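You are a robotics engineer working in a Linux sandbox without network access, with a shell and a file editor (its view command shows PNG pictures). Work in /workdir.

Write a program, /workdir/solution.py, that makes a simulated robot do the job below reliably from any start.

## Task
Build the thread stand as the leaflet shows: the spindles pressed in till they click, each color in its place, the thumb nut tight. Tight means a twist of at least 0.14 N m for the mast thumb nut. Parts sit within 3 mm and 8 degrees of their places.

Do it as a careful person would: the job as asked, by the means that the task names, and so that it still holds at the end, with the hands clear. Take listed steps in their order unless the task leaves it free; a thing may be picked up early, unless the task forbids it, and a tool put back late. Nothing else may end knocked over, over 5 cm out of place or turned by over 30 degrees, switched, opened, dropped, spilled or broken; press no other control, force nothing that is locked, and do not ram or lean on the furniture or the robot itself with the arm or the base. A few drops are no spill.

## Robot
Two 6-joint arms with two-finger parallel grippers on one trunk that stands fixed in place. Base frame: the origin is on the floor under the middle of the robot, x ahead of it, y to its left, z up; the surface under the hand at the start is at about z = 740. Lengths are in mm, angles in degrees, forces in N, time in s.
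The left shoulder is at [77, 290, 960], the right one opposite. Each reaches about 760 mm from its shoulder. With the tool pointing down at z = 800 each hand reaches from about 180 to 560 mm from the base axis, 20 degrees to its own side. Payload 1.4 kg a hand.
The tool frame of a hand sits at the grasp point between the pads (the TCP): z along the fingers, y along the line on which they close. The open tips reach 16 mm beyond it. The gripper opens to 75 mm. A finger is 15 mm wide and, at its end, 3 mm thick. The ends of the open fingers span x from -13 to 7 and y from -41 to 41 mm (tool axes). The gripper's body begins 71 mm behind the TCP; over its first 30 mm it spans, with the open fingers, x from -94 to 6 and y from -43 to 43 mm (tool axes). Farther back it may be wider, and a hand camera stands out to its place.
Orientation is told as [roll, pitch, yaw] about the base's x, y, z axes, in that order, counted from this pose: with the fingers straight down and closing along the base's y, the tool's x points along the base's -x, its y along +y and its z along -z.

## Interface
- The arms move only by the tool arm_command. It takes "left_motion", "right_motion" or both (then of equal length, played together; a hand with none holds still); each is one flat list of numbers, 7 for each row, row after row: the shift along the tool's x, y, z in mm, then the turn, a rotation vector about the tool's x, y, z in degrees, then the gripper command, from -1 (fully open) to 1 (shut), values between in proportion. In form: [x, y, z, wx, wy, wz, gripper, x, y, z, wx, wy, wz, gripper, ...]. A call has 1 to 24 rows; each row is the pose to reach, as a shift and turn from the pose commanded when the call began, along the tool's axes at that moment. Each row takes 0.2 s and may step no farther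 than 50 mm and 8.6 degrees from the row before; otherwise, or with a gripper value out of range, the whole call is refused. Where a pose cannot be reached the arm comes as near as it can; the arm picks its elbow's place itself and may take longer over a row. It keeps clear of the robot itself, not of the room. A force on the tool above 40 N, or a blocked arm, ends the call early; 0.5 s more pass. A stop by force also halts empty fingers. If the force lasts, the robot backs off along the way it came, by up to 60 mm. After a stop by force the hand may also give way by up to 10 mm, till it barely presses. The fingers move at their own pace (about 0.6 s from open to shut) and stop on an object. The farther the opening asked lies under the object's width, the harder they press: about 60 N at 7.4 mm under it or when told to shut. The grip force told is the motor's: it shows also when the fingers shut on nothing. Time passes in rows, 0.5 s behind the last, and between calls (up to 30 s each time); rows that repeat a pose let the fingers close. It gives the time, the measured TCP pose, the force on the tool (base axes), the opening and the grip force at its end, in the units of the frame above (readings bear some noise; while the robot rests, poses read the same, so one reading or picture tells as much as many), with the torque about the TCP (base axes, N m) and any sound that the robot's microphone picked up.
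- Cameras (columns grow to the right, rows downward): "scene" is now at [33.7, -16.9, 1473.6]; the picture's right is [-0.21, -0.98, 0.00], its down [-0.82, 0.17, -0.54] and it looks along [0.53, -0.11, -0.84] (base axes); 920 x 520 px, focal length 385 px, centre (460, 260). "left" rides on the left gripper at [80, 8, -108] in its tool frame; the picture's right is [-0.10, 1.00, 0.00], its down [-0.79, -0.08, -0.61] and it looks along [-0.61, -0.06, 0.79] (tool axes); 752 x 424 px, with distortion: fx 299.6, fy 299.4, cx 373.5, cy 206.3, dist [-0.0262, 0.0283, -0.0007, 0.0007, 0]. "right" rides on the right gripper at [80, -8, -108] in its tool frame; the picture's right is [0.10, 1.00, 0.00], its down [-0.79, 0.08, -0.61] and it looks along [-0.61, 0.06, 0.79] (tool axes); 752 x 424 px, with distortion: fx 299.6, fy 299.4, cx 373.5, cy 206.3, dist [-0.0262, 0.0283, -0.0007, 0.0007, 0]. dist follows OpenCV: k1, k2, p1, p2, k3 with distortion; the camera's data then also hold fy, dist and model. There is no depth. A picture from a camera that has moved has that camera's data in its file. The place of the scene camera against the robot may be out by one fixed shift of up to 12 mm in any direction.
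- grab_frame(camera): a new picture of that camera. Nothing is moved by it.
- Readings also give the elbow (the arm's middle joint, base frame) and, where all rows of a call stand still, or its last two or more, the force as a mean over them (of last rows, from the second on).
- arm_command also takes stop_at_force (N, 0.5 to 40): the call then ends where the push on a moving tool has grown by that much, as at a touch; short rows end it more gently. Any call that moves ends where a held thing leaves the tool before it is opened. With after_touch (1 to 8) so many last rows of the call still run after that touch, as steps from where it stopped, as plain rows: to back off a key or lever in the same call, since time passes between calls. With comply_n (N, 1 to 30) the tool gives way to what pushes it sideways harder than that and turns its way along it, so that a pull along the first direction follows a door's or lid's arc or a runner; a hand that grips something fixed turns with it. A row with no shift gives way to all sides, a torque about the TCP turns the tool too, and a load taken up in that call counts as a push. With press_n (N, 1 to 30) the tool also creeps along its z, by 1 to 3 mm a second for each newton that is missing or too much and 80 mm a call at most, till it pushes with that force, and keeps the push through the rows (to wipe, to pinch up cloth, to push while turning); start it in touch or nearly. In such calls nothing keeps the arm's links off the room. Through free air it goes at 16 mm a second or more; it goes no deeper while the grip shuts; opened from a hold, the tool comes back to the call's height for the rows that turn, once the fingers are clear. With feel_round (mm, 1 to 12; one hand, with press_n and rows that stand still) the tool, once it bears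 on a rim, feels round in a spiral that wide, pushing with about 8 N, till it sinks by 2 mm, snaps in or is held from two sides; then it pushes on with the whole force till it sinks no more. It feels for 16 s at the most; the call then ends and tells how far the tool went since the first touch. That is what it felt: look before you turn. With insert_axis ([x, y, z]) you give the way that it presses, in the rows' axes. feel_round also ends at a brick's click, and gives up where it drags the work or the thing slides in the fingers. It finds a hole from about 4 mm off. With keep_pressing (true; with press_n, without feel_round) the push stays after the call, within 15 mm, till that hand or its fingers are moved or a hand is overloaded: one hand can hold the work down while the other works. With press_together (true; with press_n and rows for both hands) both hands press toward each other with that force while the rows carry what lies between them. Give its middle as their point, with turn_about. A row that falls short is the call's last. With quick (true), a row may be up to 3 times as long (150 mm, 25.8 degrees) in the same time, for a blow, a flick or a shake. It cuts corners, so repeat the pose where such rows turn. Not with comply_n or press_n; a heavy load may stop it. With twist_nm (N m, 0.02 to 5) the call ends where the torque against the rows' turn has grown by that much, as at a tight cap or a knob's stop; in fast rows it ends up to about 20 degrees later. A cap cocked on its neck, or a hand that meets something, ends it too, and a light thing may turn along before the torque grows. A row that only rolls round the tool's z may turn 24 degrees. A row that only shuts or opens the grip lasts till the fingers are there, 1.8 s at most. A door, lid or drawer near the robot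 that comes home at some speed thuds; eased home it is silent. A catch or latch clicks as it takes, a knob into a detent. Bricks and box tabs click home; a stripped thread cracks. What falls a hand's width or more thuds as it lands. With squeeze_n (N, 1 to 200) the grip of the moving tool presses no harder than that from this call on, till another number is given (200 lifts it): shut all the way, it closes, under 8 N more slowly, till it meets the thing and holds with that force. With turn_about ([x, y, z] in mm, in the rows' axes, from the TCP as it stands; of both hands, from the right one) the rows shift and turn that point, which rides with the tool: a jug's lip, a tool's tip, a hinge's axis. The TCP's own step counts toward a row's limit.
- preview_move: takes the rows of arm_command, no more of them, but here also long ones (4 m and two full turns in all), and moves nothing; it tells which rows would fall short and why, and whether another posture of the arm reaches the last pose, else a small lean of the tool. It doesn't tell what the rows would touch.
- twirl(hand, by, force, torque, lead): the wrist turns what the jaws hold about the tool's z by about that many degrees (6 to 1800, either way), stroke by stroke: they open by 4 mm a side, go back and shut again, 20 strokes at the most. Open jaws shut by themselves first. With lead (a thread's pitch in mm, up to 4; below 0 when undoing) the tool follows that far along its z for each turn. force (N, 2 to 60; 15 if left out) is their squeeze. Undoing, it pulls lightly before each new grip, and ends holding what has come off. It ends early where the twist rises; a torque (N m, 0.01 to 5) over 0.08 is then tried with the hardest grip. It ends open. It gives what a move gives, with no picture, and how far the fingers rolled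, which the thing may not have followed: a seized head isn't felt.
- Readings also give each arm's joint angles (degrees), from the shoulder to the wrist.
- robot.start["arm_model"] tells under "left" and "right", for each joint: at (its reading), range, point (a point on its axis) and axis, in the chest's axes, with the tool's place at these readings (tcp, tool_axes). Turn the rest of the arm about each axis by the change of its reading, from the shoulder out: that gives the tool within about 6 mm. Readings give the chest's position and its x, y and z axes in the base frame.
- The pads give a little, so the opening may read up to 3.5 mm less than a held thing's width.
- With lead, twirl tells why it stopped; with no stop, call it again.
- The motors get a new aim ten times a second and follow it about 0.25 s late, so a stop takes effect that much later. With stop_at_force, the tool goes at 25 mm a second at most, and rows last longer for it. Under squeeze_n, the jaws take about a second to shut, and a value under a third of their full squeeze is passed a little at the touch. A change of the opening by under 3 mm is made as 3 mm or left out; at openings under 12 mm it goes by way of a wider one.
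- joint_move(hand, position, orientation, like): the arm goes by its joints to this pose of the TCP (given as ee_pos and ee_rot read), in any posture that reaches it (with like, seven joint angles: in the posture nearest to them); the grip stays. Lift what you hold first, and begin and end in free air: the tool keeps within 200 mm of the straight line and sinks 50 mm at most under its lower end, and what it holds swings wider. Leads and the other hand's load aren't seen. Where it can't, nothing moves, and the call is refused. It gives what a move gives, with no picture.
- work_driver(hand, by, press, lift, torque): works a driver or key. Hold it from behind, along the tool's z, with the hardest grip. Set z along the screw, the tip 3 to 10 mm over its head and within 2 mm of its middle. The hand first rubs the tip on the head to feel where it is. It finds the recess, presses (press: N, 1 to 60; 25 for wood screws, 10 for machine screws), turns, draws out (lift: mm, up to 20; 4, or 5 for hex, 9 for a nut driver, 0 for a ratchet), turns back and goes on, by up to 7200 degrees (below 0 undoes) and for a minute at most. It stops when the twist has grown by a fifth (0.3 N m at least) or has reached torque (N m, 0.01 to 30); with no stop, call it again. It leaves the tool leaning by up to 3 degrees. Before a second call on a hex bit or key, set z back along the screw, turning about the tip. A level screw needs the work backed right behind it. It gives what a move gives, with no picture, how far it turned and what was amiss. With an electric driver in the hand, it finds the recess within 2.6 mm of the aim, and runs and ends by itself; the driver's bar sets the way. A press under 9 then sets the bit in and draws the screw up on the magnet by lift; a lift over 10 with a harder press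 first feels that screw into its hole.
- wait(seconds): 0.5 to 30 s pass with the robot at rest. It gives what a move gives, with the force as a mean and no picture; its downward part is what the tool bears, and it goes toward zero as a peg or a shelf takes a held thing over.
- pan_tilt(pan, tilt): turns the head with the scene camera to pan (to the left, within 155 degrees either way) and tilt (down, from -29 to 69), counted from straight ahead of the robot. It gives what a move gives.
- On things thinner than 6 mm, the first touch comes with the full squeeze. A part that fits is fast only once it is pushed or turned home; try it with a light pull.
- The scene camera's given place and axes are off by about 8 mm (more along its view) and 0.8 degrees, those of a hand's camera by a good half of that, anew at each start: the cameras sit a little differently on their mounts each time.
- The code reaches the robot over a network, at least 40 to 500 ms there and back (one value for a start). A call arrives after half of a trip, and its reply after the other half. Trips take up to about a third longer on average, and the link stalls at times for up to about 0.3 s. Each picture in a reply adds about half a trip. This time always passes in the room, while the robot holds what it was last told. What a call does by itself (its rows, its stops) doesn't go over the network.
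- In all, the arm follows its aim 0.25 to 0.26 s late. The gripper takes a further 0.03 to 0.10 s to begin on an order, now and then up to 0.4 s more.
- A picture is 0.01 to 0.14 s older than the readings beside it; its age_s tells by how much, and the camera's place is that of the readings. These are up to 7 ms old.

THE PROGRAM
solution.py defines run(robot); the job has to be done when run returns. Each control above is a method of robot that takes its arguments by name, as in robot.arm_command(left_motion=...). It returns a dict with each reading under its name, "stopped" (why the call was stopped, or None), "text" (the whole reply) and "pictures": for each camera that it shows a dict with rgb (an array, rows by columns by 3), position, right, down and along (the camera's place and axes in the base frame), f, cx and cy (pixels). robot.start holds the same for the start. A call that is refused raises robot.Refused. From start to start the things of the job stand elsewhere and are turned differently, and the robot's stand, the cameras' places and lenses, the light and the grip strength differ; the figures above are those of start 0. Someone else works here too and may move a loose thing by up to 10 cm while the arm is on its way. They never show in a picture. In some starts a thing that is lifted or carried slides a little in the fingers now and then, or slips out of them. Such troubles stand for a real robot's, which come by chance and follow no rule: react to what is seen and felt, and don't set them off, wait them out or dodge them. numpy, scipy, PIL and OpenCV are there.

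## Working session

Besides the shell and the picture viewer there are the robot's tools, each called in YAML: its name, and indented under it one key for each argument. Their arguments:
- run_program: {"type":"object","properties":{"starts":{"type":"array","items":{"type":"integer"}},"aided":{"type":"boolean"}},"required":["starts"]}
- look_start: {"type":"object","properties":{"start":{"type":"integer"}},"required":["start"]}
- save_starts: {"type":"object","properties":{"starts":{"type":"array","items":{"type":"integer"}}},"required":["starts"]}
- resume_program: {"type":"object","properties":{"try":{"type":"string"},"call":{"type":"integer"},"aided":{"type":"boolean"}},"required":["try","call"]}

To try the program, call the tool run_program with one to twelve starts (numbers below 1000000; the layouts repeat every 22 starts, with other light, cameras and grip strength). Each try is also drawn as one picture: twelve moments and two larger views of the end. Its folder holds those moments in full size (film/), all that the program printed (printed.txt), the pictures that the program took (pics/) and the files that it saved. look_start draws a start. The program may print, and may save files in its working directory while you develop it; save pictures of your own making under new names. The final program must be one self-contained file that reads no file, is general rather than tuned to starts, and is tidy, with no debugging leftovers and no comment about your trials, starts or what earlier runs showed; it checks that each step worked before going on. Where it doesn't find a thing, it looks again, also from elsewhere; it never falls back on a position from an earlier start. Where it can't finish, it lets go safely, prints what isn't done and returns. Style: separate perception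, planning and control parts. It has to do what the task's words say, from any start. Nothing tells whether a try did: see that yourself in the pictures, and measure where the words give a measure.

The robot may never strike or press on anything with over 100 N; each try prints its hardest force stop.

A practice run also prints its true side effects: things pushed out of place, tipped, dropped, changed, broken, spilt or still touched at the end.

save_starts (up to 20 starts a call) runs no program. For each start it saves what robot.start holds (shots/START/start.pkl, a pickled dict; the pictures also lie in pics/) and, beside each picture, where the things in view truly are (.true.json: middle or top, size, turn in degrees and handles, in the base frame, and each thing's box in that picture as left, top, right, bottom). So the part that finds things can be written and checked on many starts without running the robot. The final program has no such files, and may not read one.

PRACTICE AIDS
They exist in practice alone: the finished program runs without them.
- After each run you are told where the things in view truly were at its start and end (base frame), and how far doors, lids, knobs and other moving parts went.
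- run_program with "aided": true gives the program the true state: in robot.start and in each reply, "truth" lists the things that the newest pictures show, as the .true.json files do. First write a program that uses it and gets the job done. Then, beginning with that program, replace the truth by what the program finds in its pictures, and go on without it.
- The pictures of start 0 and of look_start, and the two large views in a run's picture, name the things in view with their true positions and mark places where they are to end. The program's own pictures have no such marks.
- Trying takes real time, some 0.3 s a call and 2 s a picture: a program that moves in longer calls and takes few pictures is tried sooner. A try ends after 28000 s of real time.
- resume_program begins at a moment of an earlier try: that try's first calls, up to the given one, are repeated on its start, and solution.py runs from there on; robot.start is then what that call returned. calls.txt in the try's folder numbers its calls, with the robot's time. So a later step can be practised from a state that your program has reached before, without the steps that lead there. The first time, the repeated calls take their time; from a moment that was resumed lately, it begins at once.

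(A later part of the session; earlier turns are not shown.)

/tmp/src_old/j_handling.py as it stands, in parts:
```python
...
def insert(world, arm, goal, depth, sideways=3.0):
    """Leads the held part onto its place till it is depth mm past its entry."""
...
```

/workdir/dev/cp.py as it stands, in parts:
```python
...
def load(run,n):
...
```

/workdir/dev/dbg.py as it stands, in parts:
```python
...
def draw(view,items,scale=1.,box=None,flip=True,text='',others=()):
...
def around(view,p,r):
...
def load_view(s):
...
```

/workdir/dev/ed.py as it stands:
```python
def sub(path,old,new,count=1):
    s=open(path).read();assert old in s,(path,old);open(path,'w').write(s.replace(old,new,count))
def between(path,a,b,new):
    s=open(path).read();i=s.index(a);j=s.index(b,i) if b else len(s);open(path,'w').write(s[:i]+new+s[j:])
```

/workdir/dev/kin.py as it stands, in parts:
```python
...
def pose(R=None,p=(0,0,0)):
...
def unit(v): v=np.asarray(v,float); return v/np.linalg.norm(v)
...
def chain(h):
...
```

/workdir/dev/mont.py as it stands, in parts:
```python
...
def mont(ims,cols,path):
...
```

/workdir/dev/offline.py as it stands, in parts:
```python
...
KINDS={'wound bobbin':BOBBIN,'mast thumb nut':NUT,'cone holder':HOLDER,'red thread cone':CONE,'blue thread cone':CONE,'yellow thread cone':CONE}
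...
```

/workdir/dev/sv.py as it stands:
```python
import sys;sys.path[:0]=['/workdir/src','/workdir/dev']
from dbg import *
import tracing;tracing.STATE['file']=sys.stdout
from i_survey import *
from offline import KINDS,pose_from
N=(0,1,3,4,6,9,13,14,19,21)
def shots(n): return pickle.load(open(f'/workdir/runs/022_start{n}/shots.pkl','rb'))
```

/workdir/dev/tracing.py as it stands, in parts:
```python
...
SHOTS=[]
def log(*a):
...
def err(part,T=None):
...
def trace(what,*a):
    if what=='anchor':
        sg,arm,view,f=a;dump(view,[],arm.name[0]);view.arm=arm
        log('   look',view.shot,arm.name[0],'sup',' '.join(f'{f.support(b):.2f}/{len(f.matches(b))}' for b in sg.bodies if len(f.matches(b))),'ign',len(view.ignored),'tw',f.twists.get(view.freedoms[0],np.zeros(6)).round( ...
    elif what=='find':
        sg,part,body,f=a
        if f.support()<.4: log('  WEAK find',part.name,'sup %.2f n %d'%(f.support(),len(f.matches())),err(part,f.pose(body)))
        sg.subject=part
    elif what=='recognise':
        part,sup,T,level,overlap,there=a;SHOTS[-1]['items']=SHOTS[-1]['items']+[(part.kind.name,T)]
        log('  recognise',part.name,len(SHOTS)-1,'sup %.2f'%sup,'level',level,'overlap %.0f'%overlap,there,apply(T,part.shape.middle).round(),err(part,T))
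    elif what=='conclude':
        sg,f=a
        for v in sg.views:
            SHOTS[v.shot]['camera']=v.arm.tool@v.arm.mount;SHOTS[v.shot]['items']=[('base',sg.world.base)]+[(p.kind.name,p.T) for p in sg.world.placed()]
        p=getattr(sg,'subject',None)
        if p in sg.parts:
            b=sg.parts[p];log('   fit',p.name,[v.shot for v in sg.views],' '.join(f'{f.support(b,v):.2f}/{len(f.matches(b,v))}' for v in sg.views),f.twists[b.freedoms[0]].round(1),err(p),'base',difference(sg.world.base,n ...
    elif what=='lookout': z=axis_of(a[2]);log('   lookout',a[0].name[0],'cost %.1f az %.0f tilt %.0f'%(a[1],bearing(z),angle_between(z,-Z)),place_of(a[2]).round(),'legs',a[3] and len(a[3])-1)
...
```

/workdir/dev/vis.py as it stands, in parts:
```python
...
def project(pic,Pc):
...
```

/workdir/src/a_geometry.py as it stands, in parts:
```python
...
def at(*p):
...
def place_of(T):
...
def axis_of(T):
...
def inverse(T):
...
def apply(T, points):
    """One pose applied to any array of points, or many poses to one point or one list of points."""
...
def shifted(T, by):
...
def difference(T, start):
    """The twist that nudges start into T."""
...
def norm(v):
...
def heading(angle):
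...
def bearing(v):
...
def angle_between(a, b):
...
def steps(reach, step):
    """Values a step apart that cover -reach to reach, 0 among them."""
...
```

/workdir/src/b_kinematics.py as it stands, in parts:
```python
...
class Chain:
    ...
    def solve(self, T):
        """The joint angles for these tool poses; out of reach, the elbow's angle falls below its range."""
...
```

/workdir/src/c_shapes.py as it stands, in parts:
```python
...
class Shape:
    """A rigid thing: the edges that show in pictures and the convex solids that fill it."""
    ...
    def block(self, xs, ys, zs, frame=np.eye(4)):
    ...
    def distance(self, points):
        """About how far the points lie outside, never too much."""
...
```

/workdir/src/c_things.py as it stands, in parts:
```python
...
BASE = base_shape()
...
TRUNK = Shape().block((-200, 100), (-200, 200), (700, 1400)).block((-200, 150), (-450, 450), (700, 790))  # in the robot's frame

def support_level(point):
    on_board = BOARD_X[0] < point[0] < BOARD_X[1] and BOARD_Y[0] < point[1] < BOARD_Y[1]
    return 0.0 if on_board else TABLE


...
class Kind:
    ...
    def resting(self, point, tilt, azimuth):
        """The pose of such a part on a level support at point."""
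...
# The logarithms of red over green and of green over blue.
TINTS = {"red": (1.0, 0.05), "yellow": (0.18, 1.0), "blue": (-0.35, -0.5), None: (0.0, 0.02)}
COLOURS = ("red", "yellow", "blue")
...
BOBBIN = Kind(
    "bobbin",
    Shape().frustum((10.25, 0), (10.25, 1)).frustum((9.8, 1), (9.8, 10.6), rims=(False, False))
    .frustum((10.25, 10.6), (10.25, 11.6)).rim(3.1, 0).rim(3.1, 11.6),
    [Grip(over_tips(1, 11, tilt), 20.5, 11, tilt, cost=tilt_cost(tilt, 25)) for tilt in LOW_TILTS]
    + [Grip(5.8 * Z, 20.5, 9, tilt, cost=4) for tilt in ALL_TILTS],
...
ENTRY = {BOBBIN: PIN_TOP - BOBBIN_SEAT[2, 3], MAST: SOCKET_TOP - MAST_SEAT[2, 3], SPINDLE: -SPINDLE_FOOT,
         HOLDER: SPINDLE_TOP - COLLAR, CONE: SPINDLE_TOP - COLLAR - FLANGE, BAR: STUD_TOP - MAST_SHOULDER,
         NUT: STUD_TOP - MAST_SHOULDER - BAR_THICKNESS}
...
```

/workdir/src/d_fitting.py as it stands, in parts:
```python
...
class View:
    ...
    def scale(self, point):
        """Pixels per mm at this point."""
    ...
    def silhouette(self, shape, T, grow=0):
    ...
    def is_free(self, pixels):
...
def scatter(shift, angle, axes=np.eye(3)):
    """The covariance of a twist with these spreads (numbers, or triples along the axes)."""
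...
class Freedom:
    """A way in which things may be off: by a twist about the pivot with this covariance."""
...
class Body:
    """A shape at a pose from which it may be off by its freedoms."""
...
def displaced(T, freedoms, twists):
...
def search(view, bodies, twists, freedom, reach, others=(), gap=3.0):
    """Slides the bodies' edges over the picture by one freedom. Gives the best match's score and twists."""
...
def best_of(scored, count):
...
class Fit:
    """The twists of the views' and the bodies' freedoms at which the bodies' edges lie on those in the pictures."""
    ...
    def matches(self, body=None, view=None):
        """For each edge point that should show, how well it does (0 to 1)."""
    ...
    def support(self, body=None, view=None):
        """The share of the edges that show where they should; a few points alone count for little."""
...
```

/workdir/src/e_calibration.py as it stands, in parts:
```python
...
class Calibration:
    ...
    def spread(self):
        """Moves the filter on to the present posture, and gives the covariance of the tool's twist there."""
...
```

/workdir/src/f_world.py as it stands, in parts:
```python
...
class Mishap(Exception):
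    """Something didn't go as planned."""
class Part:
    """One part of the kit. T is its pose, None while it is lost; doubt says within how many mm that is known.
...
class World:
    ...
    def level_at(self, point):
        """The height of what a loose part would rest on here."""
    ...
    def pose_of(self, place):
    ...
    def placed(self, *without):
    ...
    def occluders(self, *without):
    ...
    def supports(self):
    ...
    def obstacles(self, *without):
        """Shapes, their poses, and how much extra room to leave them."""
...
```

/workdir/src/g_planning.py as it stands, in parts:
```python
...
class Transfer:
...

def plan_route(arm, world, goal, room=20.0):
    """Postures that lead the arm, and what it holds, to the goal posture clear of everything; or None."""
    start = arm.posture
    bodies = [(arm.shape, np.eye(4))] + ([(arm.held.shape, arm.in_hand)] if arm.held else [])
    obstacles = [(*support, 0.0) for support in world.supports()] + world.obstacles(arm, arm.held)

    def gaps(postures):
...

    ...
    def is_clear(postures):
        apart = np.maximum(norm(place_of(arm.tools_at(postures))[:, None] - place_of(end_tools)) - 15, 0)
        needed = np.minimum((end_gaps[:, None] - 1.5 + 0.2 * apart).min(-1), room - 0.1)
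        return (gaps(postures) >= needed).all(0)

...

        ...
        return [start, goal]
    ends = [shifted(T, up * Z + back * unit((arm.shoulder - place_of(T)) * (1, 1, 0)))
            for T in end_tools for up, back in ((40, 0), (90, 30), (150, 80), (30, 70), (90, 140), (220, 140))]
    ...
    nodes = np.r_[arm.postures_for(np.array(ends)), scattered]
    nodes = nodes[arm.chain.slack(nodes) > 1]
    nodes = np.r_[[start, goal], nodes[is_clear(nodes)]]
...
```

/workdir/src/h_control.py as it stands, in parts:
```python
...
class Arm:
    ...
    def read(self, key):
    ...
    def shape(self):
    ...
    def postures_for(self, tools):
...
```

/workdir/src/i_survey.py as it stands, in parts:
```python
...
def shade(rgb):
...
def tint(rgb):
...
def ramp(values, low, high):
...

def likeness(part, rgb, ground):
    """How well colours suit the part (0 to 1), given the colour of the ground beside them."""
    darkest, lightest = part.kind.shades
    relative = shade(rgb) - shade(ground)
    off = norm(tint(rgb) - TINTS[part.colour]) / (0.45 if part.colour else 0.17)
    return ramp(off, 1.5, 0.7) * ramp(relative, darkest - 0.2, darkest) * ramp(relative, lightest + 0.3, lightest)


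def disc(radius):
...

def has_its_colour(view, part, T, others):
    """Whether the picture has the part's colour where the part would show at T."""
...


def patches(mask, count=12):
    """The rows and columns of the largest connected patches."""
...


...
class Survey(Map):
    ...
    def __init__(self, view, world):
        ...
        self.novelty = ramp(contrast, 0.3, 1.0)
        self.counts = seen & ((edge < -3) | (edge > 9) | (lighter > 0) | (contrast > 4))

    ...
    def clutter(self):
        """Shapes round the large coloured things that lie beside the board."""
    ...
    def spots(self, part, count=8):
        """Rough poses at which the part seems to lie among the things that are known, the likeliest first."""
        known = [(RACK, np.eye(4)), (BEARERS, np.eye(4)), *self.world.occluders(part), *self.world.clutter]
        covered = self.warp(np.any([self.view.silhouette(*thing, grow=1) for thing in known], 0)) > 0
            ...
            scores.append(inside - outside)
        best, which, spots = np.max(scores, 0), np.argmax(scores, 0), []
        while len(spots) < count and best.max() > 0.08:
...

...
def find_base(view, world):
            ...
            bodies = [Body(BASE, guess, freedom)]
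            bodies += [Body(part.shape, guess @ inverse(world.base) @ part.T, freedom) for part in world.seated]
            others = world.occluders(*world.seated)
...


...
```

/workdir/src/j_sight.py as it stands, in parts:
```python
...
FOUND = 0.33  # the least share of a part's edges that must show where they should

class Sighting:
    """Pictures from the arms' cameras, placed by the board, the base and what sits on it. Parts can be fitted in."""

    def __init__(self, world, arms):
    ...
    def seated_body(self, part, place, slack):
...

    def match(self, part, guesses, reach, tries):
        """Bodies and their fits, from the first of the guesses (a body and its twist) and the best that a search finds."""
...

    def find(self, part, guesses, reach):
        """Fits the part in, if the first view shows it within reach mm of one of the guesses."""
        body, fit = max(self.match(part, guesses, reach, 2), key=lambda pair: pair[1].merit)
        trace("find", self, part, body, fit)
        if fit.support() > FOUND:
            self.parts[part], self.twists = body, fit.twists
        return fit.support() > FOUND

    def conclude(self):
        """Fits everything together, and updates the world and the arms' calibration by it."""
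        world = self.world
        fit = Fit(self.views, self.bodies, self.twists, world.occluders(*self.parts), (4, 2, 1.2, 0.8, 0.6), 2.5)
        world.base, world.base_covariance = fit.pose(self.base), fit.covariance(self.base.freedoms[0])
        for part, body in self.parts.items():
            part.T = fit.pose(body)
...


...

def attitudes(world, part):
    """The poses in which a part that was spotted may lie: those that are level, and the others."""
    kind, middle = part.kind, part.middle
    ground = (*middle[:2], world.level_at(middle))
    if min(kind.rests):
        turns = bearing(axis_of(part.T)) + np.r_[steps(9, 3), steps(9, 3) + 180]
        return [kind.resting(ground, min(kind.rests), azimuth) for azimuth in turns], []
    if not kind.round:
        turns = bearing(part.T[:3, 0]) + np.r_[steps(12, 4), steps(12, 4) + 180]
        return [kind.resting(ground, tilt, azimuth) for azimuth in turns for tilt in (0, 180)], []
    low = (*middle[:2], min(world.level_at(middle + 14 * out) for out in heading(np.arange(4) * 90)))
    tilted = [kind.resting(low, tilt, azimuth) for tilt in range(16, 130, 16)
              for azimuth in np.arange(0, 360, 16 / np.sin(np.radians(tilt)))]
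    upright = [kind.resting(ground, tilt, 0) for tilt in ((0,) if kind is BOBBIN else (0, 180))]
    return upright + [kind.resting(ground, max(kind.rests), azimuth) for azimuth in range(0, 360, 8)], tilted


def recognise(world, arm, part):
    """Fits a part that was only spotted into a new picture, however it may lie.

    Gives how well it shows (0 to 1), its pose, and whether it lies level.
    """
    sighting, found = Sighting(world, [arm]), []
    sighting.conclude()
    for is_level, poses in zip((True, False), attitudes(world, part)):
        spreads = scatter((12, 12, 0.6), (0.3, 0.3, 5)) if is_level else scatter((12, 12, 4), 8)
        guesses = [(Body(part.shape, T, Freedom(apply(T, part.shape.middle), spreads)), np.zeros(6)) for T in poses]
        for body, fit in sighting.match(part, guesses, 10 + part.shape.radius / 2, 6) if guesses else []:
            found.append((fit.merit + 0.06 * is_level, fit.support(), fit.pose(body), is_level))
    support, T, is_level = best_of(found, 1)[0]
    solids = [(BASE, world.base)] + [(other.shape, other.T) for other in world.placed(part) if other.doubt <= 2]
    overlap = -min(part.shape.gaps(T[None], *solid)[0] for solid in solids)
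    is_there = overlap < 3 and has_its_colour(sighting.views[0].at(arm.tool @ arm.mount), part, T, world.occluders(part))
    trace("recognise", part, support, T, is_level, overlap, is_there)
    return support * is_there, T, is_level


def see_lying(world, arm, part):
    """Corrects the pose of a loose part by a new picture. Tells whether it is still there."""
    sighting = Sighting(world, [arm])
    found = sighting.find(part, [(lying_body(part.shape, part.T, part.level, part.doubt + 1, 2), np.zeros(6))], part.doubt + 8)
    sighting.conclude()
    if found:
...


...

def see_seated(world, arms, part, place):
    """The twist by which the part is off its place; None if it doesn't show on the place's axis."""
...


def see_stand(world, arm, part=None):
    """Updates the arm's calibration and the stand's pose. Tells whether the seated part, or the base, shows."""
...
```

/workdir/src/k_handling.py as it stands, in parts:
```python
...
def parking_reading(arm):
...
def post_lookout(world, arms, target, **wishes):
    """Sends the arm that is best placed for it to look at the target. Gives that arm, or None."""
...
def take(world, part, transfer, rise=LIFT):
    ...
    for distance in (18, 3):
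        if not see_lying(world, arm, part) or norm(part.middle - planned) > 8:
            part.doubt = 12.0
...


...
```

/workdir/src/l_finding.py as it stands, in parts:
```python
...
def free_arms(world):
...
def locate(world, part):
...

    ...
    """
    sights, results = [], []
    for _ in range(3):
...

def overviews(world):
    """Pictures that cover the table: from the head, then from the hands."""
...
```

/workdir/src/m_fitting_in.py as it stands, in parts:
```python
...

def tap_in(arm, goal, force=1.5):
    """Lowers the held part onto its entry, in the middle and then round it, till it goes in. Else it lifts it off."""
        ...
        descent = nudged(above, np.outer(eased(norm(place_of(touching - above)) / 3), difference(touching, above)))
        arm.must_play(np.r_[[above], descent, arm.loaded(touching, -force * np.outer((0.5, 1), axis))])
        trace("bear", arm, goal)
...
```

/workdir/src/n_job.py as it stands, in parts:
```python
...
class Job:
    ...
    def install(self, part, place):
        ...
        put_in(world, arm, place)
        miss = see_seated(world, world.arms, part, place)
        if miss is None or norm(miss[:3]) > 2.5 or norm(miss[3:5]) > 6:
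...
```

View /workdir/v/m.png

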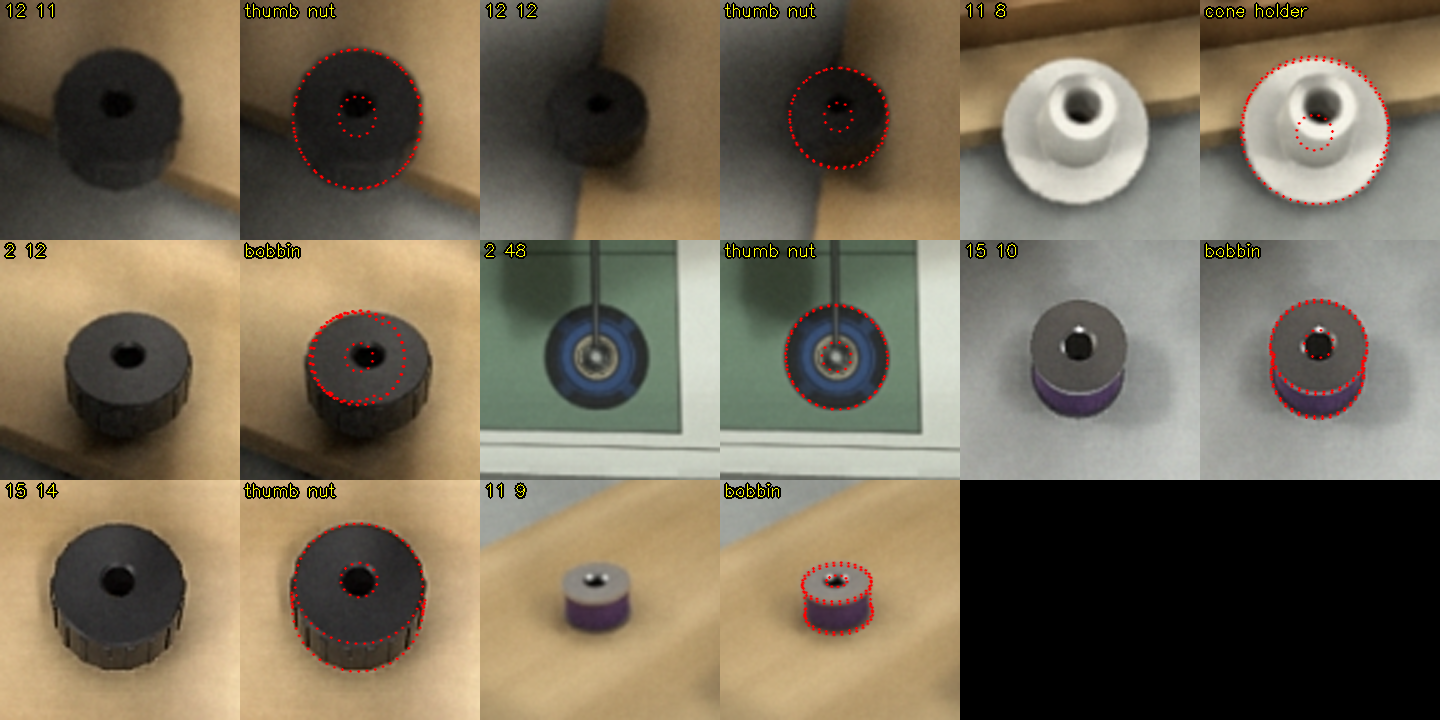

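```bash
cd /workdir && export OMP_NUM_THREADS=1 OPENBLAS_NUM_THREADS=1 && sed -n 1,30p dev/offline.py && cat > /tmp/a.py <<'EOF'
import sys;sys.path[:0]=['/workdir/src','/workdir/dev']
from sv import *
ims=[]
for n in N:
    S=shots(n)
    if n==0: print([(s['tag'],s['cam'],[i[0] for i in s['items']][-1:]) for s in S])
    best=None
    for s in S:
        if s['cam']=='scene': continue
        for t in s['truth']:
            if t['name']=='wound bobbin':
                p=np.array(t['centre'])-s['origin'];v=load_view(s);d=norm(v.project(p)-v.centre)+norm(p-v.eye)
                if best is None or d<best[0]: best=d,v,p
    d,v,p=best;ims.append(draw(v,[],2.5,around(v,p,28),True,f'{n}'))
mont(ims,10,'v/m.png')
EOF
python3 /tmp/a.py
```

```text
import sys,json,pickle,time,numpy as np
sys.path[:0]=['/workdir/src','/workdir/dev']
from h_control import *
from g_planning import *
np.set_printoptions(precision=1,suppress=True,linewidth=200)
KINDS={'wound bobbin':BOBBIN,'mast thumb nut':NUT,'cone holder':HOLDER,'red thread cone':CONE,'blue thread cone':CONE,'yellow thread cone':CONE}
def things(i):
    T={}
    for c in ('scene','left','right'):
        for t in json.load(open(f'/workdir/shots/{i}/pics/000_{c}.true.json'))['things']: T[(t['name'],tuple(t.get('centre',[0])))]=t
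    return list(T.values())
def origin(th):
    m=[t for t in th if t['name']=='square mast'][0]['centre'];return np.array([m[0]-133.5,m[1]-185,751.])
def pose_from(t,o,az=None):
    k=KINDS[t['name']];c=np.array(t['centre'])-o
    if az is None:
        az=t['yaw']
        if 0<t['tilt']<80:
            d=[c[0]-BOARD_X[0],BOARD_X[1]-c[0],c[1]-BOARD_Y[0],BOARD_Y[1]-c[1]];az=[180,0,-90,90][int(np.argmin(np.abs(d)))]
    R=turn_about(Z,az)@turn_about(Y,t['tilt']);h={CONE:29}.get(k,k.shape.middle[2])
    return pose(R,c-R@(h*Z))
def make(i):
    class R: start=pickle.load(open(f'/workdir/shots/{i}/start.pkl','rb'))
    th=things(i);o=origin(th);link=Link(R);w=World();w.arms=[Arm(link,'left'),Arm(link,'right')]
    for a in w.arms:
        a.calibration=Calibration(a.chain,at(*-o),a.posture);put(a,at(*-o)@tool_pose([220,430*a.side,1010],25*a.side))
    w.parts=[Part(KINDS[t['name']],pose_from(t,o),2.,t['name'].split()[0] if 'thread cone' in t['name'] else None) for t in th if t['name'] in KINDS]
    w.parts+=[Part(SPINDLE,T,1.) for T in RACK_SEATS]+[Part(MAST,MAST_ON_BEARERS,1.),Part(BAR,BAR_ON_BEARERS,1.)]
    return w,o
def put(a,T):
[('scene', 'scene', []), ('l', 'hand', ['guide bar']), ('l', 'hand', ['guide bar']), ('l', 'hand', ['guide bar']), ('r', 'hand', ['guide bar']), ('r', 'hand', ['guide bar']), ('r', 'hand', ['guide bar']), ('cone holder', 'hand', ['guide bar']), ('cone holder', 'hand', ['guide bar']), ('cone holder', 'hand', ['guide bar']), ('bobbin', 'hand', ['guide bar']), ('yellow cone', 'hand', ['guide bar']), ('thumb nut', 'hand', ['guide bar']), ('red cone', 'hand', ['guide bar']), ('blue cone', 'hand', ['guide bar'])]
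```

View /workdir/v/m.png

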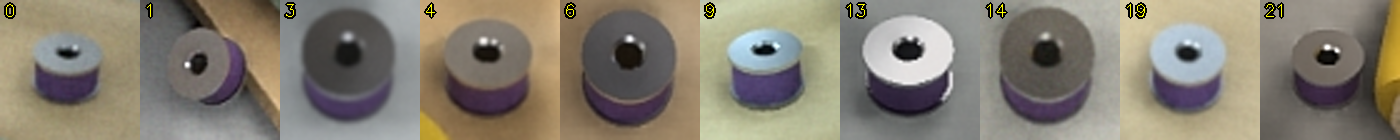

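```bash
cd /workdir && export OMP_NUM_THREADS=1 OPENBLAS_NUM_THREADS=1 && cat > /tmp/e.py <<'EOF'
import sys;sys.path.insert(0,'/workdir/dev')
from ed import *
f='src/c_things.py'
between(f,'TRUNK = ','\n\n\ndef support_level','TRUNK = Shape().block((-200, 60), (-50, 50), (700, 1400)).block((-200, 176), (-420, 420), (860, 893))  # in the robot\'s frame')
sub(f,'"blue": (-0.35, -0.5), None','"blue": (-0.35, -0.5), "purple": (0.35, -0.6), None')
f='src/i_survey.py'
sub(f,'''def likeness(part, rgb, ground):
    """How well colours suit the part (0 to 1), given the colour of the ground beside them."""
    darkest, lightest = part.kind.shades
    relative = shade(rgb) - shade(ground)
    off = norm(tint(rgb) - TINTS[part.colour]) / (0.45 if part.colour else 0.17)
    return ramp(off, 1.5, 0.7) * ramp(relative, darkest - 0.2, darkest) * ramp(relative, lightest + 0.3, lightest)
''','''def is_tinted(rgb, colour):
    return ramp(norm(tint(rgb) - TINTS[colour]) / {None: 0.17, "purple": 0.35}.get(colour, 0.45), 1.5, 0.7)


def likeness(part, rgb, ground):
    """How well colours suit the part (0 to 1), given the colour of the ground beside them."""
    darkest, lightest = part.kind.shades
    relative = shade(rgb) - shade(ground)
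    return is_tinted(rgb, part.colour) * ramp(relative, darkest - 0.2, darkest) * ramp(relative, lightest + 0.3, lightest)
''')
between(f,'def has_its_colour','def patches','''def colour_match(view, part, T, others):
    """How well the picture has the part's colour where the part would show at T: about 1 if it is there, else 0."""
    nearer = [(shape, where) for shape, where in others if norm(apply(where, shape.middle) - view.eye) < norm(place_of(T) - view.eye)]
    free = ~np.any([view.blocked, *(view.silhouette(*other) for other in nearer)], 0)
    shown = view.silhouette(part.shape, T)
    inside, around = free & (shown > 0), free & (cv2.dilate(shown, disc(14)) > cv2.dilate(shown, disc(4)))
    if inside.sum() < 20 or around.sum() < 20:
        return 0.0
    if part.kind is BOBBIN:
        return is_tinted(view.rgb[inside], "purple").mean() / 0.15
    return likeness(part, view.rgb[inside], np.median(view.rgb[around], 0)).mean() / 0.8


''')
sub(f,"        self.counts = seen & ((edge < -3)","        self.nearness = np.exp(-(edge.clip(0) / 220) ** 2)\n        self.counts = seen & ((edge < -3)")
sub(f,"best, which, spots = np.max(scores, 0), np.argmax","best, which, spots = np.max(scores, 0) * self.nearness, np.argmax")
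sub(f,"*self.world.occluders(part), *self.world.clutter]","*self.world.occluders(part), *self.world.clutter,\n                 *self.world.fixtures]")
f='src/j_sight.py'
between(f,'    def match(self','    def conclude','''    def find(self, part, guesses, reach):
        """Fits the part in, if the first view shows it within reach mm of one of the guesses (a body and its twist)."""
        others = self.world.occluders(part, *self.parts)
        others += [(body.shape, displaced(body.T, body.freedoms, self.twists)) for body in self.bodies]
        starts = [(body, {**self.twists, body.freedoms[0]: twist}) for body, twist in guesses]
        starts = [starts[0], *likeliest(self.views[0], starts, reach, others, 2)]
        body, fit = max(((body, Fit(self.views[:1], [body], twists, others, BLURS, 2.0, only=body.freedoms[:1]))
                         for body, twists in starts), key=lambda pair: pair[1].merit)
        trace("find", self, part, body, fit)
        if fit.support() > FOUND:
            self.parts[part], self.twists = body, fit.twists
        return fit.support() > FOUND

''')
sub(f,'''

class Sighting:''','''BLURS = (4, 2, 1.2, 0.8)


def likeliest(view, starts, reach, others, count):
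    """The bodies and their twists that match the picture best when slid by up to reach mm."""
    scored = []
    for body, twists in starts:
        freedom = body.freedoms[0]
        score, twists = search(view, [body], twists, freedom, reach * view.scale(freedom.pivot), others)
        scored.append((score, body, twists))
    return best_of(scored, count)


class Sighting:''')
sub(f,"(4, 2, 1.2, 0.8, 0.6), 2.5)","(*BLURS, 0.6), 2.5)")
between(f,'def attitudes','def see_lying','''def attitudes(world, part):
    """The poses in which a part that was spotted may lie, in groups; each after whether it is level."""
    kind, middle = part.kind, part.middle
    ground = (*middle[:2], world.level_at(middle))
    if min(kind.rests):
        turns = bearing(axis_of(part.T)) + steps(9, 3)
        return [(True, [kind.resting(ground, min(kind.rests), azimuth) for azimuth in turns + flip]) for flip in (0, 180)]
    if not kind.round:
        turns = bearing(part.T[:3, 0]) + steps(12, 4)
        return [(True, [kind.resting(ground, tilt, azimuth) for azimuth in turns + flip]) for flip in (0, 180) for tilt in (0, 180)]
    low = (*middle[:2], min(world.level_at(middle + 14 * out) for out in heading(np.arange(4) * 90)))
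    groups = [(True, [kind.resting(ground, tilt, 0)]) for tilt in ((0,) if kind is BOBBIN else (0, 180))]
    for half in (0, 180):
        groups.append((True, [kind.resting(ground, max(kind.rests), azimuth) for azimuth in range(half, half + 180, 8)]))
        groups += [(False, [kind.resting(low, tilt, azimuth) for azimuth in np.arange(half, half + 180, 16 / np.sin(np.radians(tilt)))])
                   for tilt in range(16, 90 if kind is BOBBIN else 130, 16)]
    return groups


class Recognition:
    """Finds out how a part that was only spotted lies, by pictures from more and more sides."""

    def __init__(self, world, part):
        self.world, self.part, self.views, self.candidates = world, part, [], []
        self.T, self.is_level, self.supports, self.lead = None, False, [], 0.0

    def add(self, view):
        part, others = self.part, self.world.occluders(self.part) + [(BASE, self.world.base)]
        self.views.append(view)
        for is_level, poses in attitudes(self.world, part):
            spreads = scatter((12, 12, 0.6), (0.3, 0.3, 5)) if is_level else scatter((12, 12, 4), 8)
            starts = [(Body(part.shape, T, Freedom(apply(T, part.shape.middle), spreads)), {}) for T in poses]
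            for body, twists in likeliest(view, starts, 10 + part.shape.radius / 2, others, 1):
                self.candidates.append((is_level, body, Fit([view], [body], twists, others, BLURS, 2.0, only=body.freedoms).twists))
        ranked = []
        for is_level, body, twists in self.candidates:
            fit = Fit(self.views, [body], twists, others, BLURS, 2.0)
            evidence = (fit.matches() - 0.2).sum() * (1.15 if is_level else 1) - 0.3 * fit.values @ fit.values
            ranked.append((evidence, is_level, body, fit))
        ranked.sort(key=lambda entry: -entry[0])
        self.candidates = [(is_level, body, fit.twists) for _, is_level, body, fit in ranked[:8]]
        evidence, self.is_level, body, fit = ranked[0]
        self.T, self.supports = fit.pose(body), [fit.support(view=view) for view in self.views]
        rivals = [entry[0] for entry in ranked if self._differs(entry[3].pose(entry[2]))]
        self.lead = 1 - max(rivals, default=0) / max(evidence, 1)
        self.colour = max(colour_match(view.at(displaced(view.camera, view.freedoms, fit.twists)), part, self.T, others)
                          for view in self.views)
        trace("recognise", self)

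    def _differs(self, T):
        angle = angle_between(axis_of(T), axis_of(self.T))
        return 20 < angle < (160 if self.part.kind is BOBBIN else 181) or norm(apply(T, self.part.shape.middle) - self.middle) > 8

    @property
    def middle(self):
        return apply(self.T, self.part.shape.middle)

    @property
    def is_plausible(self):
        world, part = self.world, self.part
        solids = [(BASE, world.base), *world.clutter[:1]] + [(other.shape, other.T) for other in world.placed(part) if other.doubt <= 2]
        return self.colour > 0.4 and min(part.shape.gaps(self.T[None], *solid)[0] for solid in solids) > -3

    @property
    def is_sure(self):
        if len(self.views) == 1:
            return self.is_plausible and self.is_level and self.supports[0] > 0.55 and self.lead > 0.15
        return self.is_plausible and sorted(self.supports)[-2] > 0.38 and (self.lead > 0.08 or len(self.views) > 2)


def placed_view(world, arm):
    """A new picture from the arm's camera, at its true pose as far as that can be told."""
    sighting = Sighting(world, [arm])
    sighting.conclude()
    view = sighting.views[0].at(arm.tool @ arm.mount)
    view.freedoms = [Freedom(place_of(arm.tool), arm.calibration.spread())]
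    return view


''')
between(f,'def see_seated','def see_stand','''def sits_in_place(world, arms, part, place):
    """Whether the part shows in its place about as well as anywhere above it. The part's pose is corrected."""
    sighting = Sighting(world, arms)
    loose, home = (sighting.seated_body(part, place, slack) for slack in (((2, 2, 8), 3), ((0.7, 0.7, 0.7), 2)))
    guesses = [(loose, np.r_[0, 0, height, 0, 0, 0]) for height in np.arange(0, ENTRY[part.kind] + 1, 4)]
    if not sighting.find(part, guesses, 3):
        part.T = None
        return False
    fit = sighting.conclude()
    others = world.occluders(part) + [(BASE, world.base)]
    at_home = Fit(sighting.views, [home], fit.twists, others, BLURS[1:], 2.5, only=home.freedoms[:1])
    miss = difference(part.T, world.pose_of(place))
    trace("note", "seated", part.name, miss, fit.support(loose), at_home.support(), difference(at_home.pose(home), world.pose_of(place)))
    return norm(miss[:2]) < 3 and norm(miss[3:5]) < 7 and (abs(miss[2]) < 2 or at_home.support() > fit.support(loose) - 0.06)


''')
f='src/l_finding.py'
between(f,'    sights, results = [], []','def overviews','''    recognition = Recognition(world, part)
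    for _ in range(3):
        sights = [part.middle - view.eye for view in recognition.views]
        arm = post_lookout(world, free_arms(world), part.middle, subjects=[part], sights=sights)
        if arm is None:
            break
        recognition.add(placed_view(world, arm))
        if recognition.is_sure:
            part.T, part.level, part.doubt = recognition.T, recognition.is_level, 2.0
            return True
        if max(recognition.supports) < 0.2 + 0.1 * len(sights) or sights and not recognition.is_plausible:
            break
    return False


''')
sub(f,'''            sighting = Sighting(world, [arm])
            sighting.conclude()
            yield sighting.views[0].at(arm.tool @ arm.mount)''','''            yield placed_view(world, arm)''')
f='src/n_job.py'
between(f,'        miss = see_seated','        world.seat','''        if not sits_in_place(world, world.arms, part, place):
            part.level, part.doubt = False, 2.0
            raise Mishap(f"the {part.name} doesn't sit in its place")
''')
f='dev/tracing.py'
between(f,"    elif what=='recognise':","    elif what=='conclude'",'''    elif what=='recognise':
        r=a[0];part=r.part
        for v in r.views:
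            if hasattr(v,'shot'): SHOTS[v.shot]['items']=[i for i in SHOTS[v.shot]['items'] if i[0]=='base']+[(part.kind.name,r.T)]
        log('  recognise',part.name,[getattr(v,'shot',0) for v in r.views],'sup',np.array(r.supports),'lvl',r.is_level,'lead %.2f col %.1f'%(r.lead,r.colour),'SURE' if r.is_sure else '-',r.middle.round(),err(part,r.T))
''')
EOF
python3 /tmp/e.py && cat > /tmp/a.py <<'EOF'
import sys,time;sys.path[:0]=['/workdir/src','/workdir/dev']
from sv import *
from j_sight import *
import tracing,j_sight
j_sight.trace=lambda *a:None
rng=np.random.default_rng(0)
def test(S,name,kindname):
    out=[]
    tr={}
    for s in S:
        for t in s['truth']:
            if t['name'] in KINDS: tr.setdefault((t['name'],tuple(np.round(np.array(t['centre'])/15))),(t,s['origin']))
    for (nm,_),(t,o) in tr.items():
        c=np.array(t['centre'])-o
        vs=[]
        for s in S:
            if s['cam']=='scene' or not any(u['name']==nm and norm(np.array(u['centre'])-t['centre'])<3 for u in s['truth']): continue
            v=load_view(s);d=norm(c-v.eye);px=v.project(c)
            if d<330 and norm((px-v.centre)/(300,170))<1 and v.is_free(px[None])[0]: v.freedoms=[Freedom(c,scatter(.8,.1))];vs.append((d,v))
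        vs=[v for d,v in sorted(vs,key=lambda e:e[0])]
        if not vs: continue
        w=World();k=KINDS[nm];col=nm.split()[0] if 'thread cone' in nm else None
        p=Part(k,k.resting((*(c[:2]+rng.normal(size=2)*4),support_level(c)),0,0),12,col);r=Recognition(w,p)
        second=[v for v in vs if angle_between(c-v.eye,c-vs[0].eye)>25][:1]
        for v in [vs[0]]+second:
            t0=time.time();r.add(v);m=apply(r.T,(0,0,29) if col else k.shape.middle);tilt=angle_between(axis_of(r.T),Z)
            bad=norm(m-c)>4.5 or min(abs(tilt-t['tilt']),abs(180-tilt-t['tilt']) if k is BOBBIN else 999)>8
            if bad or not r.is_sure and (r.is_level or len(r.views)>1): print(name,nm,len(r.views),'BAD' if bad else 'ok','SURE' if r.is_sure else '-',np.array(r.supports),r.is_level,'lead %.2f col %.1f'%(r.lead,r.colour),(m-c).round(1),round(tilt),t['tilt'],'%.1fs'%(time.time()-t0))
            out.append(r.colour if k is BOBBIN else 1)
            if r.is_sure: break
    return out
for n in N[int(sys.argv[1])::2]: o=test(shots(n),n,None);print(n,len(o),min(o))
for n in (11,2,12,15)[int(sys.argv[1])::2]: o=test(pickle.load(open(f'runs/023_start{n}/shots.pkl','rb'))[:20],n,None);print(n,len(o),min(o))
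EOF
(python3 /tmp/a.py 0 > /tmp/o0 2>&1 & python3 /tmp/a.py 1 > /tmp/o1 2>&1; wait); cat /tmp/o0 /tmp/o1 | sed 's/  */ /g'
```

```text
Traceback (most recent call last):
 File "/tmp/a.py", line 32, in <module>
 for n in N[int(sys.argv[1])::2]: o=test(shots(n),n,None);print(n,len(o),min(o))
 ~~~^^^
ValueError: min() iterable argument is empty
Traceback (most recent call last):
 File "/tmp/a.py", line 32, in <module>
 for n in N[int(sys.argv[1])::2]: o=test(shots(n),n,None);print(n,len(o),min(o))
 ~~~^^^
ValueError: min() iterable argument is empty
```

```bash
cd /workdir && export OMP_NUM_THREADS=1 OPENBLAS_NUM_THREADS=1 && cat > /tmp/b.py <<'EOF'
import sys,time;sys.path[:0]=['/workdir/src','/workdir/dev']
from sv import *
s=shots(0)[8];v=load_view(s);print(s['origin'],s['truth'][:2],v.eye,v.centre)
for t in s['truth']:
  if 'centre' in t: c=np.array(t['centre'])-s['origin'];print(t['name'],norm(c-v.eye),v.project(c),v.is_free(v.project(c)[None]))
EOF
python3 /tmp/b.py
```

```text
[ 504.5 -120.   751. ] [{'name': 'cone holder', 'centre': [429.0, 156.0, 765.0], 'size': [42.0, 42.0, 29.0], 'yaw': 86.0, 'tilt': 0, 'foot_top_z': [751.0, 780.0]}, {'name': 'red thread cone', 'centre': [458.0, -424.0, 780.0], 'size': [44.0, 44.0, 58.0], 'yaw': -68.0, 'tilt': 0, 'foot_top_z': [751.0, 809.0]}] [-181.1  326.7  151.5] [373.  205.8]
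cone holder 180.60762677669055 [369.2 137.5] [ True]
red thread cone 656.4162114296149 [-40.1 329.3] [False]
cone holder 304.61524539324614 [470.3 246.8] [False]
yellow thread cone 450.2146011810497 [-41.8 259.1] [False]
cone holder 459.81900677443895 [396.9 300.9] [False]
blue thread cone 740.1405233709158 [-24.4 334.1] [False]
square mast 371.8071684263964 [379.9 285.6] [ True]
guide bar 623.7241366691738 [163.5 327.5] [False]
wound bobbin 452.73197079185735 [272.4 299.7] [False]
spindle 197.70100688433058 [368.  229.2] [ True]
spindle 217.07886066088017 [315.2 244.5] [ True]
spindle 242.2576631782234 [269.3 257.8] [False]
mast thumb nut 616.6840214446879 [ 84.5 313.3] [ True]
thread stand base 395.76286365387404 [173.2 282.2] [ True]
thread stand parts board 429.0779801795335 [218.8 283.2] [False]
```

```bash
cd /workdir && export OMP_NUM_THREADS=1 OPENBLAS_NUM_THREADS=1 && sed -i "s/(t,s\['origin'\]))/(t,S[-1]['origin']))/" /tmp/a.py && cp /tmp/a.py dev/rec_test.py && (python3 /tmp/a.py 0 > /tmp/o0 2>&1 & python3 /tmp/a.py 1 > /tmp/o1 2>&1; wait); cat /tmp/o0 /tmp/o1 | sed 's/  */ /g'
```

```text
0 cone holder 1 ok - [0.5] True lead 0.64 col 1.2 [ 0.5 -0. 0.5] 0 0 1.0s
0 wound bobbin 1 ok - [0.5] True lead 0.28 col 1.7 [ 0.1 0.1 -0.1] 0 0 0.5s
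0 9 1
3 red thread cone 1 ok - [0.5] True lead 0.15 col 1.1 [-1.4 -2.3 0.6] 96 96 1.0s
3 8 0.7991218719840749
6 mast thumb nut 1 BAD - [0.6] False lead 0.29 col 0.0 [26. 9.9 6.7] 49 0 0.8s
6 mast thumb nut 2 BAD - [0.6 0.6] False lead 0.12 col 0.0 [28. 9. 5.5] 50 0 1.1s
6 9 0.8577339656758876
13 8 1
19 cone holder 1 BAD - [0.8] False lead 0.13 col 0.5 [38.9 12.9 15.3] 27 0 0.7s
19 8 1
11 wound bobbin 1 BAD - [0.4] False lead 0.04 col 5.0 [ 30.6 -12.3 -13.1] 19 1 0.6s
11 wound bobbin 1 BAD - [0.3] False lead 0.04 col 0.0 [ 0.3 1.9 -47.1] 61 3 0.6s
11 11 0.0
12 mast thumb nut 1 ok - [0.6] True lead 0.12 col 1.0 [ 0.4 -0.1 0.6] 0 0 0.7s
12 wound bobbin 1 BAD - [0.6] False lead 0.38 col 4.2 [ 20. -2.2 -15.4] 29 1 0.5s
12 wound bobbin 1 BAD - [0.4] False lead 0.03 col 0.0 [ -4.5 5. -61.6] 16 3 0.4s
12 wound bobbin 2 BAD - [0.3 0.2] False lead 0.03 col 0.0 [ -8.3 2.2 -61.1] 57 3 0.5s
12 12 0.0
1 cone holder 1 ok - [0.5] True lead 0.65 col 1.2 [0.6 0.2 0.4] 0 0 1.0s
1 9 1
4 cone holder 1 BAD - [0.4] False lead 0.10 col 1.2 [ 0.7 4.8 -0.4] 28 21 0.9s
4 8 1
9 yellow thread cone 1 ok - [0.7] True lead 0.12 col 1.1 [-1.3 4.3 0.2] 96 96 1.1s
9 cone holder 1 ok - [0.5] True lead 0.25 col 1.1 [ 0.5 -0.1 0.3] 0 0 1.1s
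9 8 1
14 wound bobbin 1 ok - [0.7] True lead 0.15 col 0.7 [ 0.4 0.6 -0.1] 0 0 0.6s
14 9 0.6879641793517723
21 cone holder 1 BAD SURE [0.7] True lead 0.75 col 1.2 [3.6 3.1 0.3] 0 0 0.7s
21 8 0.8430831861166151
2 cone holder 1 BAD SURE [0.7] True lead 0.79 col 1.2 [ 7.3 -0.2 0.8] 0 0 1.1s
2 8 0.8611661117230548
15 wound bobbin 1 BAD - [0.5] False lead 0.22 col 4.2 [ 11.2 18.4 -23.8] 39 1 0.5s
15 wound bobbin 1 BAD - [0.4] False lead 0.56 col 0.1 [ 11.2 12.2 -33.2] 47 3 0.4s
15 wound bobbin 2 BAD - [0.4 0.2] False lead 0.10 col 0.1 [ 9.8 11.5 -33.5] 47 3 0.6s
15 11 0.07762959042848096
```

```bash
cd /workdir && export OMP_NUM_THREADS=1 OPENBLAS_NUM_THREADS=1 && cat > /tmp/e.py <<'EOF'
import sys;sys.path.insert(0,'/workdir/dev')
from ed import *
f='src/j_sight.py'
between(f,'class Recognition:','def placed_view','''class Candidate:
    """A way in which a spotted part may lie, fitted to all the pictures of it."""

    def __init__(self, world, part, views, body, twists, is_level):
        others = world.occluders(part) + [(BASE, world.base)]
        fit = Fit(views, [body], twists, others, BLURS, 2.0)
        self.body, self.twists, self.is_level, self.T = body, fit.twists, is_level, fit.pose(body)
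        self.middle, self.supports = apply(self.T, part.shape.middle), [fit.support(view=view) for view in views]
        solids = [(BASE, world.base), *world.clutter, *((other.shape, other.T) for other in world.placed(part) if other.doubt <= 2)]
        has_room = min(shape.distance(apply(inverse(T), self.middle)) for shape, T in solids) > 2
        is_plausible = has_room and any(colour_match(view.at(displaced(view.camera, view.freedoms, fit.twists)), part, self.T, others) > 0.4
                                        for view in views)
        weight = (1.15 if is_level else 1) * np.exp(-(norm(self.middle - part.middle) / (35 + part.shape.radius / 2)) ** 2)
        self.evidence = is_plausible * weight * max((fit.matches() - 0.2).sum() - 0.3 * fit.values @ fit.values, 0)


class Recognition:
    """Finds out how a part that was only spotted lies, by pictures from more and more sides."""

    def __init__(self, world, part):
        self.world, self.part, self.views, self.candidates = world, part, [], []

    def add(self, view):
        world, part = self.world, self.part
        others = world.occluders(part) + [(BASE, world.base)]
        starts = [(candidate.body, candidate.twists, candidate.is_level) for candidate in self.candidates[:8]]
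        for is_level, poses in attitudes(world, part):
            spreads = scatter((12, 12, 0.6), (0.3, 0.3, 5)) if is_level else scatter((12, 12, 4), 8)
            guesses = [(Body(part.shape, T, Freedom(apply(T, part.shape.middle), spreads)), {}) for T in poses]
            (body, twists), = likeliest(view, guesses, 10 + part.shape.radius / 2, others, 1)
            starts.append((body, Fit([view], [body], twists, others, BLURS, 2.0, only=body.freedoms).twists, is_level))
        self.views.append(view)
        self.candidates = sorted((Candidate(world, part, self.views, *start) for start in starts), key=lambda each: -each.evidence)
        trace("recognise", self)

    @property
    def best(self):
        return self.candidates[0]

    @property
    def lead(self):
        """By what share the best candidate is ahead of those that truly differ from it."""
        best, widest = self.best, 160 if self.part.kind is BOBBIN else 181
        rivals = [each.evidence for each in self.candidates
                  if 20 < angle_between(axis_of(each.T), axis_of(best.T)) < widest or norm(each.middle - best.middle) > 8]
        return (best.evidence - max(rivals, default=0)) / max(best.evidence, 1)

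    @property
    def is_sure(self):
        best = self.best
        if len(self.views) == 1:
            return best.is_level and best.supports[0] > 0.48 and self.lead > 0.2
        return sorted(best.supports)[-2] > 0.38 and self.lead > (0.08 if len(self.views) == 2 else 0)

    @property
    def is_hopeless(self):
        return not self.best.evidence or max(self.best.supports) < 0.2 + 0.1 * len(self.views)


''')
f='src/l_finding.py'
sub(f,"recognition.T, recognition.is_level, 2.0","recognition.best.T, recognition.best.is_level, 2.0")
sub(f,"max(recognition.supports) < 0.2 + 0.1 * len(sights) or sights and not recognition.is_plausible","recognition.is_hopeless")
f='dev/tracing.py'
sub(f,"r=a[0];part=r.part","r=a[0];part=r.part;b=r.best")
sub(f,"[(part.kind.name,r.T)]","[(part.kind.name,b.T)]")
sub(f,"""np.array(r.supports),'lvl',r.is_level,'lead %.2f col %.1f'%(r.lead,r.colour),'SURE' if r.is_sure else '-',r.middle.round(),err(part,r.T))""","""np.array(b.supports),'lvl',b.is_level,'lead %.2f ev %.0f'%(r.lead,b.evidence),'SURE' if r.is_sure else '-',b.middle.round(),err(part,b.T))""")
f='dev/rec_test.py'
s=open(f).read().replace('r.T','r.best.T').replace('r.supports','r.best.supports').replace('r.is_level','r.best.is_level').replace('r.colour if k is BOBBIN else 1','r.lead').replace('r.colour','r.best.evidence').replace("        c=np.array(t['centre'])-o\n","        c=np.array(t['centre'])-o\n        if c[2]>35 or abs(c[0])<60 and abs(c[1])<110: continue\n");open(f,'w').write(s)
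EOF
python3 /tmp/e.py; (python3 dev/rec_test.py 0 > /tmp/o0 2>&1 & python3 dev/rec_test.py 1 > /tmp/o1 2>&1; wait); cat /tmp/o0 /tmp/o1 | sed 's/  */ /g' | grep -v "^[0-9]* [0-9]"
```

```text
0 cone holder 1 ok - [0.5] True lead 0.64 col 78.4 [ 0.5 -0. 0.5] 0 0 0.9s
3 red thread cone 1 ok - [0.5] True lead 0.17 col 92.2 [-1.4 -2.3 0.6] 96 96 1.2s
13 mast thumb nut 1 ok - [0.7] True lead 0.19 col 76.8 [0.4 0.2 0.6] 0 0 0.9s
11 mast thumb nut 1 ok - [0.7] True lead 0.20 col 75.2 [0.1 0.2 0.6] 0 0 0.7s
11 wound bobbin 1 BAD - [0.5] False lead 0.10 col 30.9 [18.8 -9.7 -7.1] 73 1 0.6s
12 mast thumb nut 1 ok - [0.6] True lead 0.11 col 56.6 [ 0.4 -0.1 0.6] 0 0 0.8s
12 wound bobbin 1 BAD - [0.4] False lead 0.03 col 47.4 [ 16.7 -4.3 -14.5] 29 1 0.6s
1 mast thumb nut 1 ok - [0.7] True lead 0.17 col 75.8 [0.2 0.2 0.6] 0 0 0.8s
4 cone holder 1 BAD - [0.4] False lead 0.13 col 53.7 [ 0.7 4.8 -0.4] 28 21 1.1s
9 yellow thread cone 1 ok - [0.7] True lead 0.19 col 116.8 [-1.3 4.3 0.2] 96 96 1.0s
14 wound bobbin 1 ok - [0.7] True lead 0.16 col 138.6 [ 0.4 0.6 -0.1] 0 0 0.6s
21 red thread cone 1 ok - [0.7] True lead 0.17 col 130.2 [-0. 0.2 0.4] 96 96 1.3s
21 cone holder 1 BAD SURE [0.7] True lead 0.75 col 135.3 [3.6 3.1 0.3] 0 0 0.8s
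2 cone holder 1 BAD SURE [0.7] True lead 0.79 col 124.2 [ 7.3 -0.2 0.8] 0 0 1.0s
15 wound bobbin 1 BAD - [0.5] False lead 0.25 col 45.3 [ 11.2 18.4 -23.8] 39 1 0.5s
```

```bash
cd /workdir && export OMP_NUM_THREADS=1 OPENBLAS_NUM_THREADS=1 && cat > /tmp/e.py <<'EOF'
import sys;sys.path.insert(0,'/workdir/dev')
from ed import *
f='src/g_planning.py'
sub(f,'''def plan_route(arm, world, goal, room=20.0):
    """Postures that lead the arm, and what it holds, to the goal posture clear of everything; or None."""
''','''def plan_route(arm, world, goal):
    """Postures that lead the arm, and what it holds, to the goal posture clear of everything; or None."""
    routes = (route_with_room(arm, world, goal, *room) for room in ((20, 50, 0.2), (14, 15, 0.12), (7, 5, 0.05)))
    return next((route for route in routes if route), None)


def route_with_room(arm, world, goal, room, headroom, slope):
    """A route that keeps room mm from things and headroom more over the supports; from its ends it gains that by the slope."""
''')
sub(f,"obstacles = [(*support, 0.0) for support in world.supports()] + world.obstacles(arm, arm.held)","obstacles = [(*support, headroom) for support in world.supports()[:2]] + world.obstacles(arm, arm.held)")
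sub(f,"- 1.5 + 0.2 * apart","- 1.5 + slope * apart")
between(f,"    ends = [shifted(T, up","    nodes = nodes[arm.chain.slack","""    ends = [shifted(T, up * Z + back * way) for T in end_tools for way in (unit((arm.shoulder - place_of(T)) * (1, 1, 0)), -axis_of(T))
            for up, back in ((50, 0), (90, 30), (150, 80), (25, 60), (90, 140), (220, 140))]
    random = np.random.default_rng(room)
    scattered = np.linspace(start, goal, 40) + random.normal(size=(40, 6)) * (12, 18, 18, 20, 15, 25) - (0, 15, 0, 0, 0, 0)
    nodes = np.unique(np.r_[arm.postures_for(np.array(ends)), scattered], axis=0)
""")
f='src/k_handling.py'
sub(f,"norm(part.middle - planned) > 8","norm(part.middle - planned) > 14")
f='src/m_fitting_in.py'
sub(f,"def tap_in(arm, goal, force=1.5):","def tap_in(arm, goal, force=2.5):")
sub(f,"np.outer((0.5, 1), axis)","np.outer((0.35, 0.7, 1), axis)")
EOF
python3 /tmp/e.py; cat > /tmp/a.py <<'EOF'
import sys,time;sys.path.insert(0,'/workdir/dev')
from cp import *
for run,n in (('023_start11',134),('023_start12',131),('023_start15',158),('023_start2',198)):
    job,w=load(run,n);w.fixtures[0]=(TRUNK,w.fixtures[0][1])
    for a in w.arms:
        t0=time.time();r=plan_route(a,w,a.chain.solve(parking_reading(a)));print(run,a.name,r and np.round(r).tolist(),round(time.time()-t0,2))
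EOF
python3 /tmp/a.py
```

```text
023_start11 left [[43.0, 43.0, 121.0, -70.0, 134.0, -0.0], [44.0, 22.0, 127.0, -55.0, 134.0, -0.0], [-37.0, -5.0, 102.0, 82.0, 90.0, -12.0]] 0.24
023_start11 right [[-36.0, -4.0, 102.0, 82.0, 90.0, -12.0], [-37.0, -5.0, 102.0, 82.0, 90.0, -12.0]] 0.01
023_start12 left [[39.0, 28.0, 135.0, -73.0, 129.0, 5.0], [40.0, 6.0, 137.0, -53.0, 130.0, 5.0], [-37.0, -5.0, 102.0, 82.0, 90.0, -12.0]] 0.15
023_start12 right [[17.0, 23.0, 154.0, -68.0, 55.0, -8.0], [17.0, 8.0, 152.0, -50.0, 55.0, -8.0], [-37.0, -5.0, 102.0, 82.0, 90.0, -12.0]] 0.09
023_start15 left [[-37.0, -5.0, 102.0, 82.0, 90.0, -12.0], [-37.0, -5.0, 102.0, 82.0, 90.0, -12.0]] 0.03
023_start15 right [[5.0, 52.0, 52.0, 74.0, 47.0, -94.0], [-37.0, -5.0, 102.0, 82.0, 90.0, -12.0]] 0.02
023_start2 left [[-36.0, -3.0, 99.0, 84.0, 90.0, -10.0], [-37.0, -5.0, 102.0, 82.0, 90.0, -12.0]] 0.04
023_start2 right [[22.0, 25.0, 112.0, 39.0, 105.0, 82.0], [-37.0, -5.0, 102.0, 82.0, 90.0, -12.0]] 0.02
```

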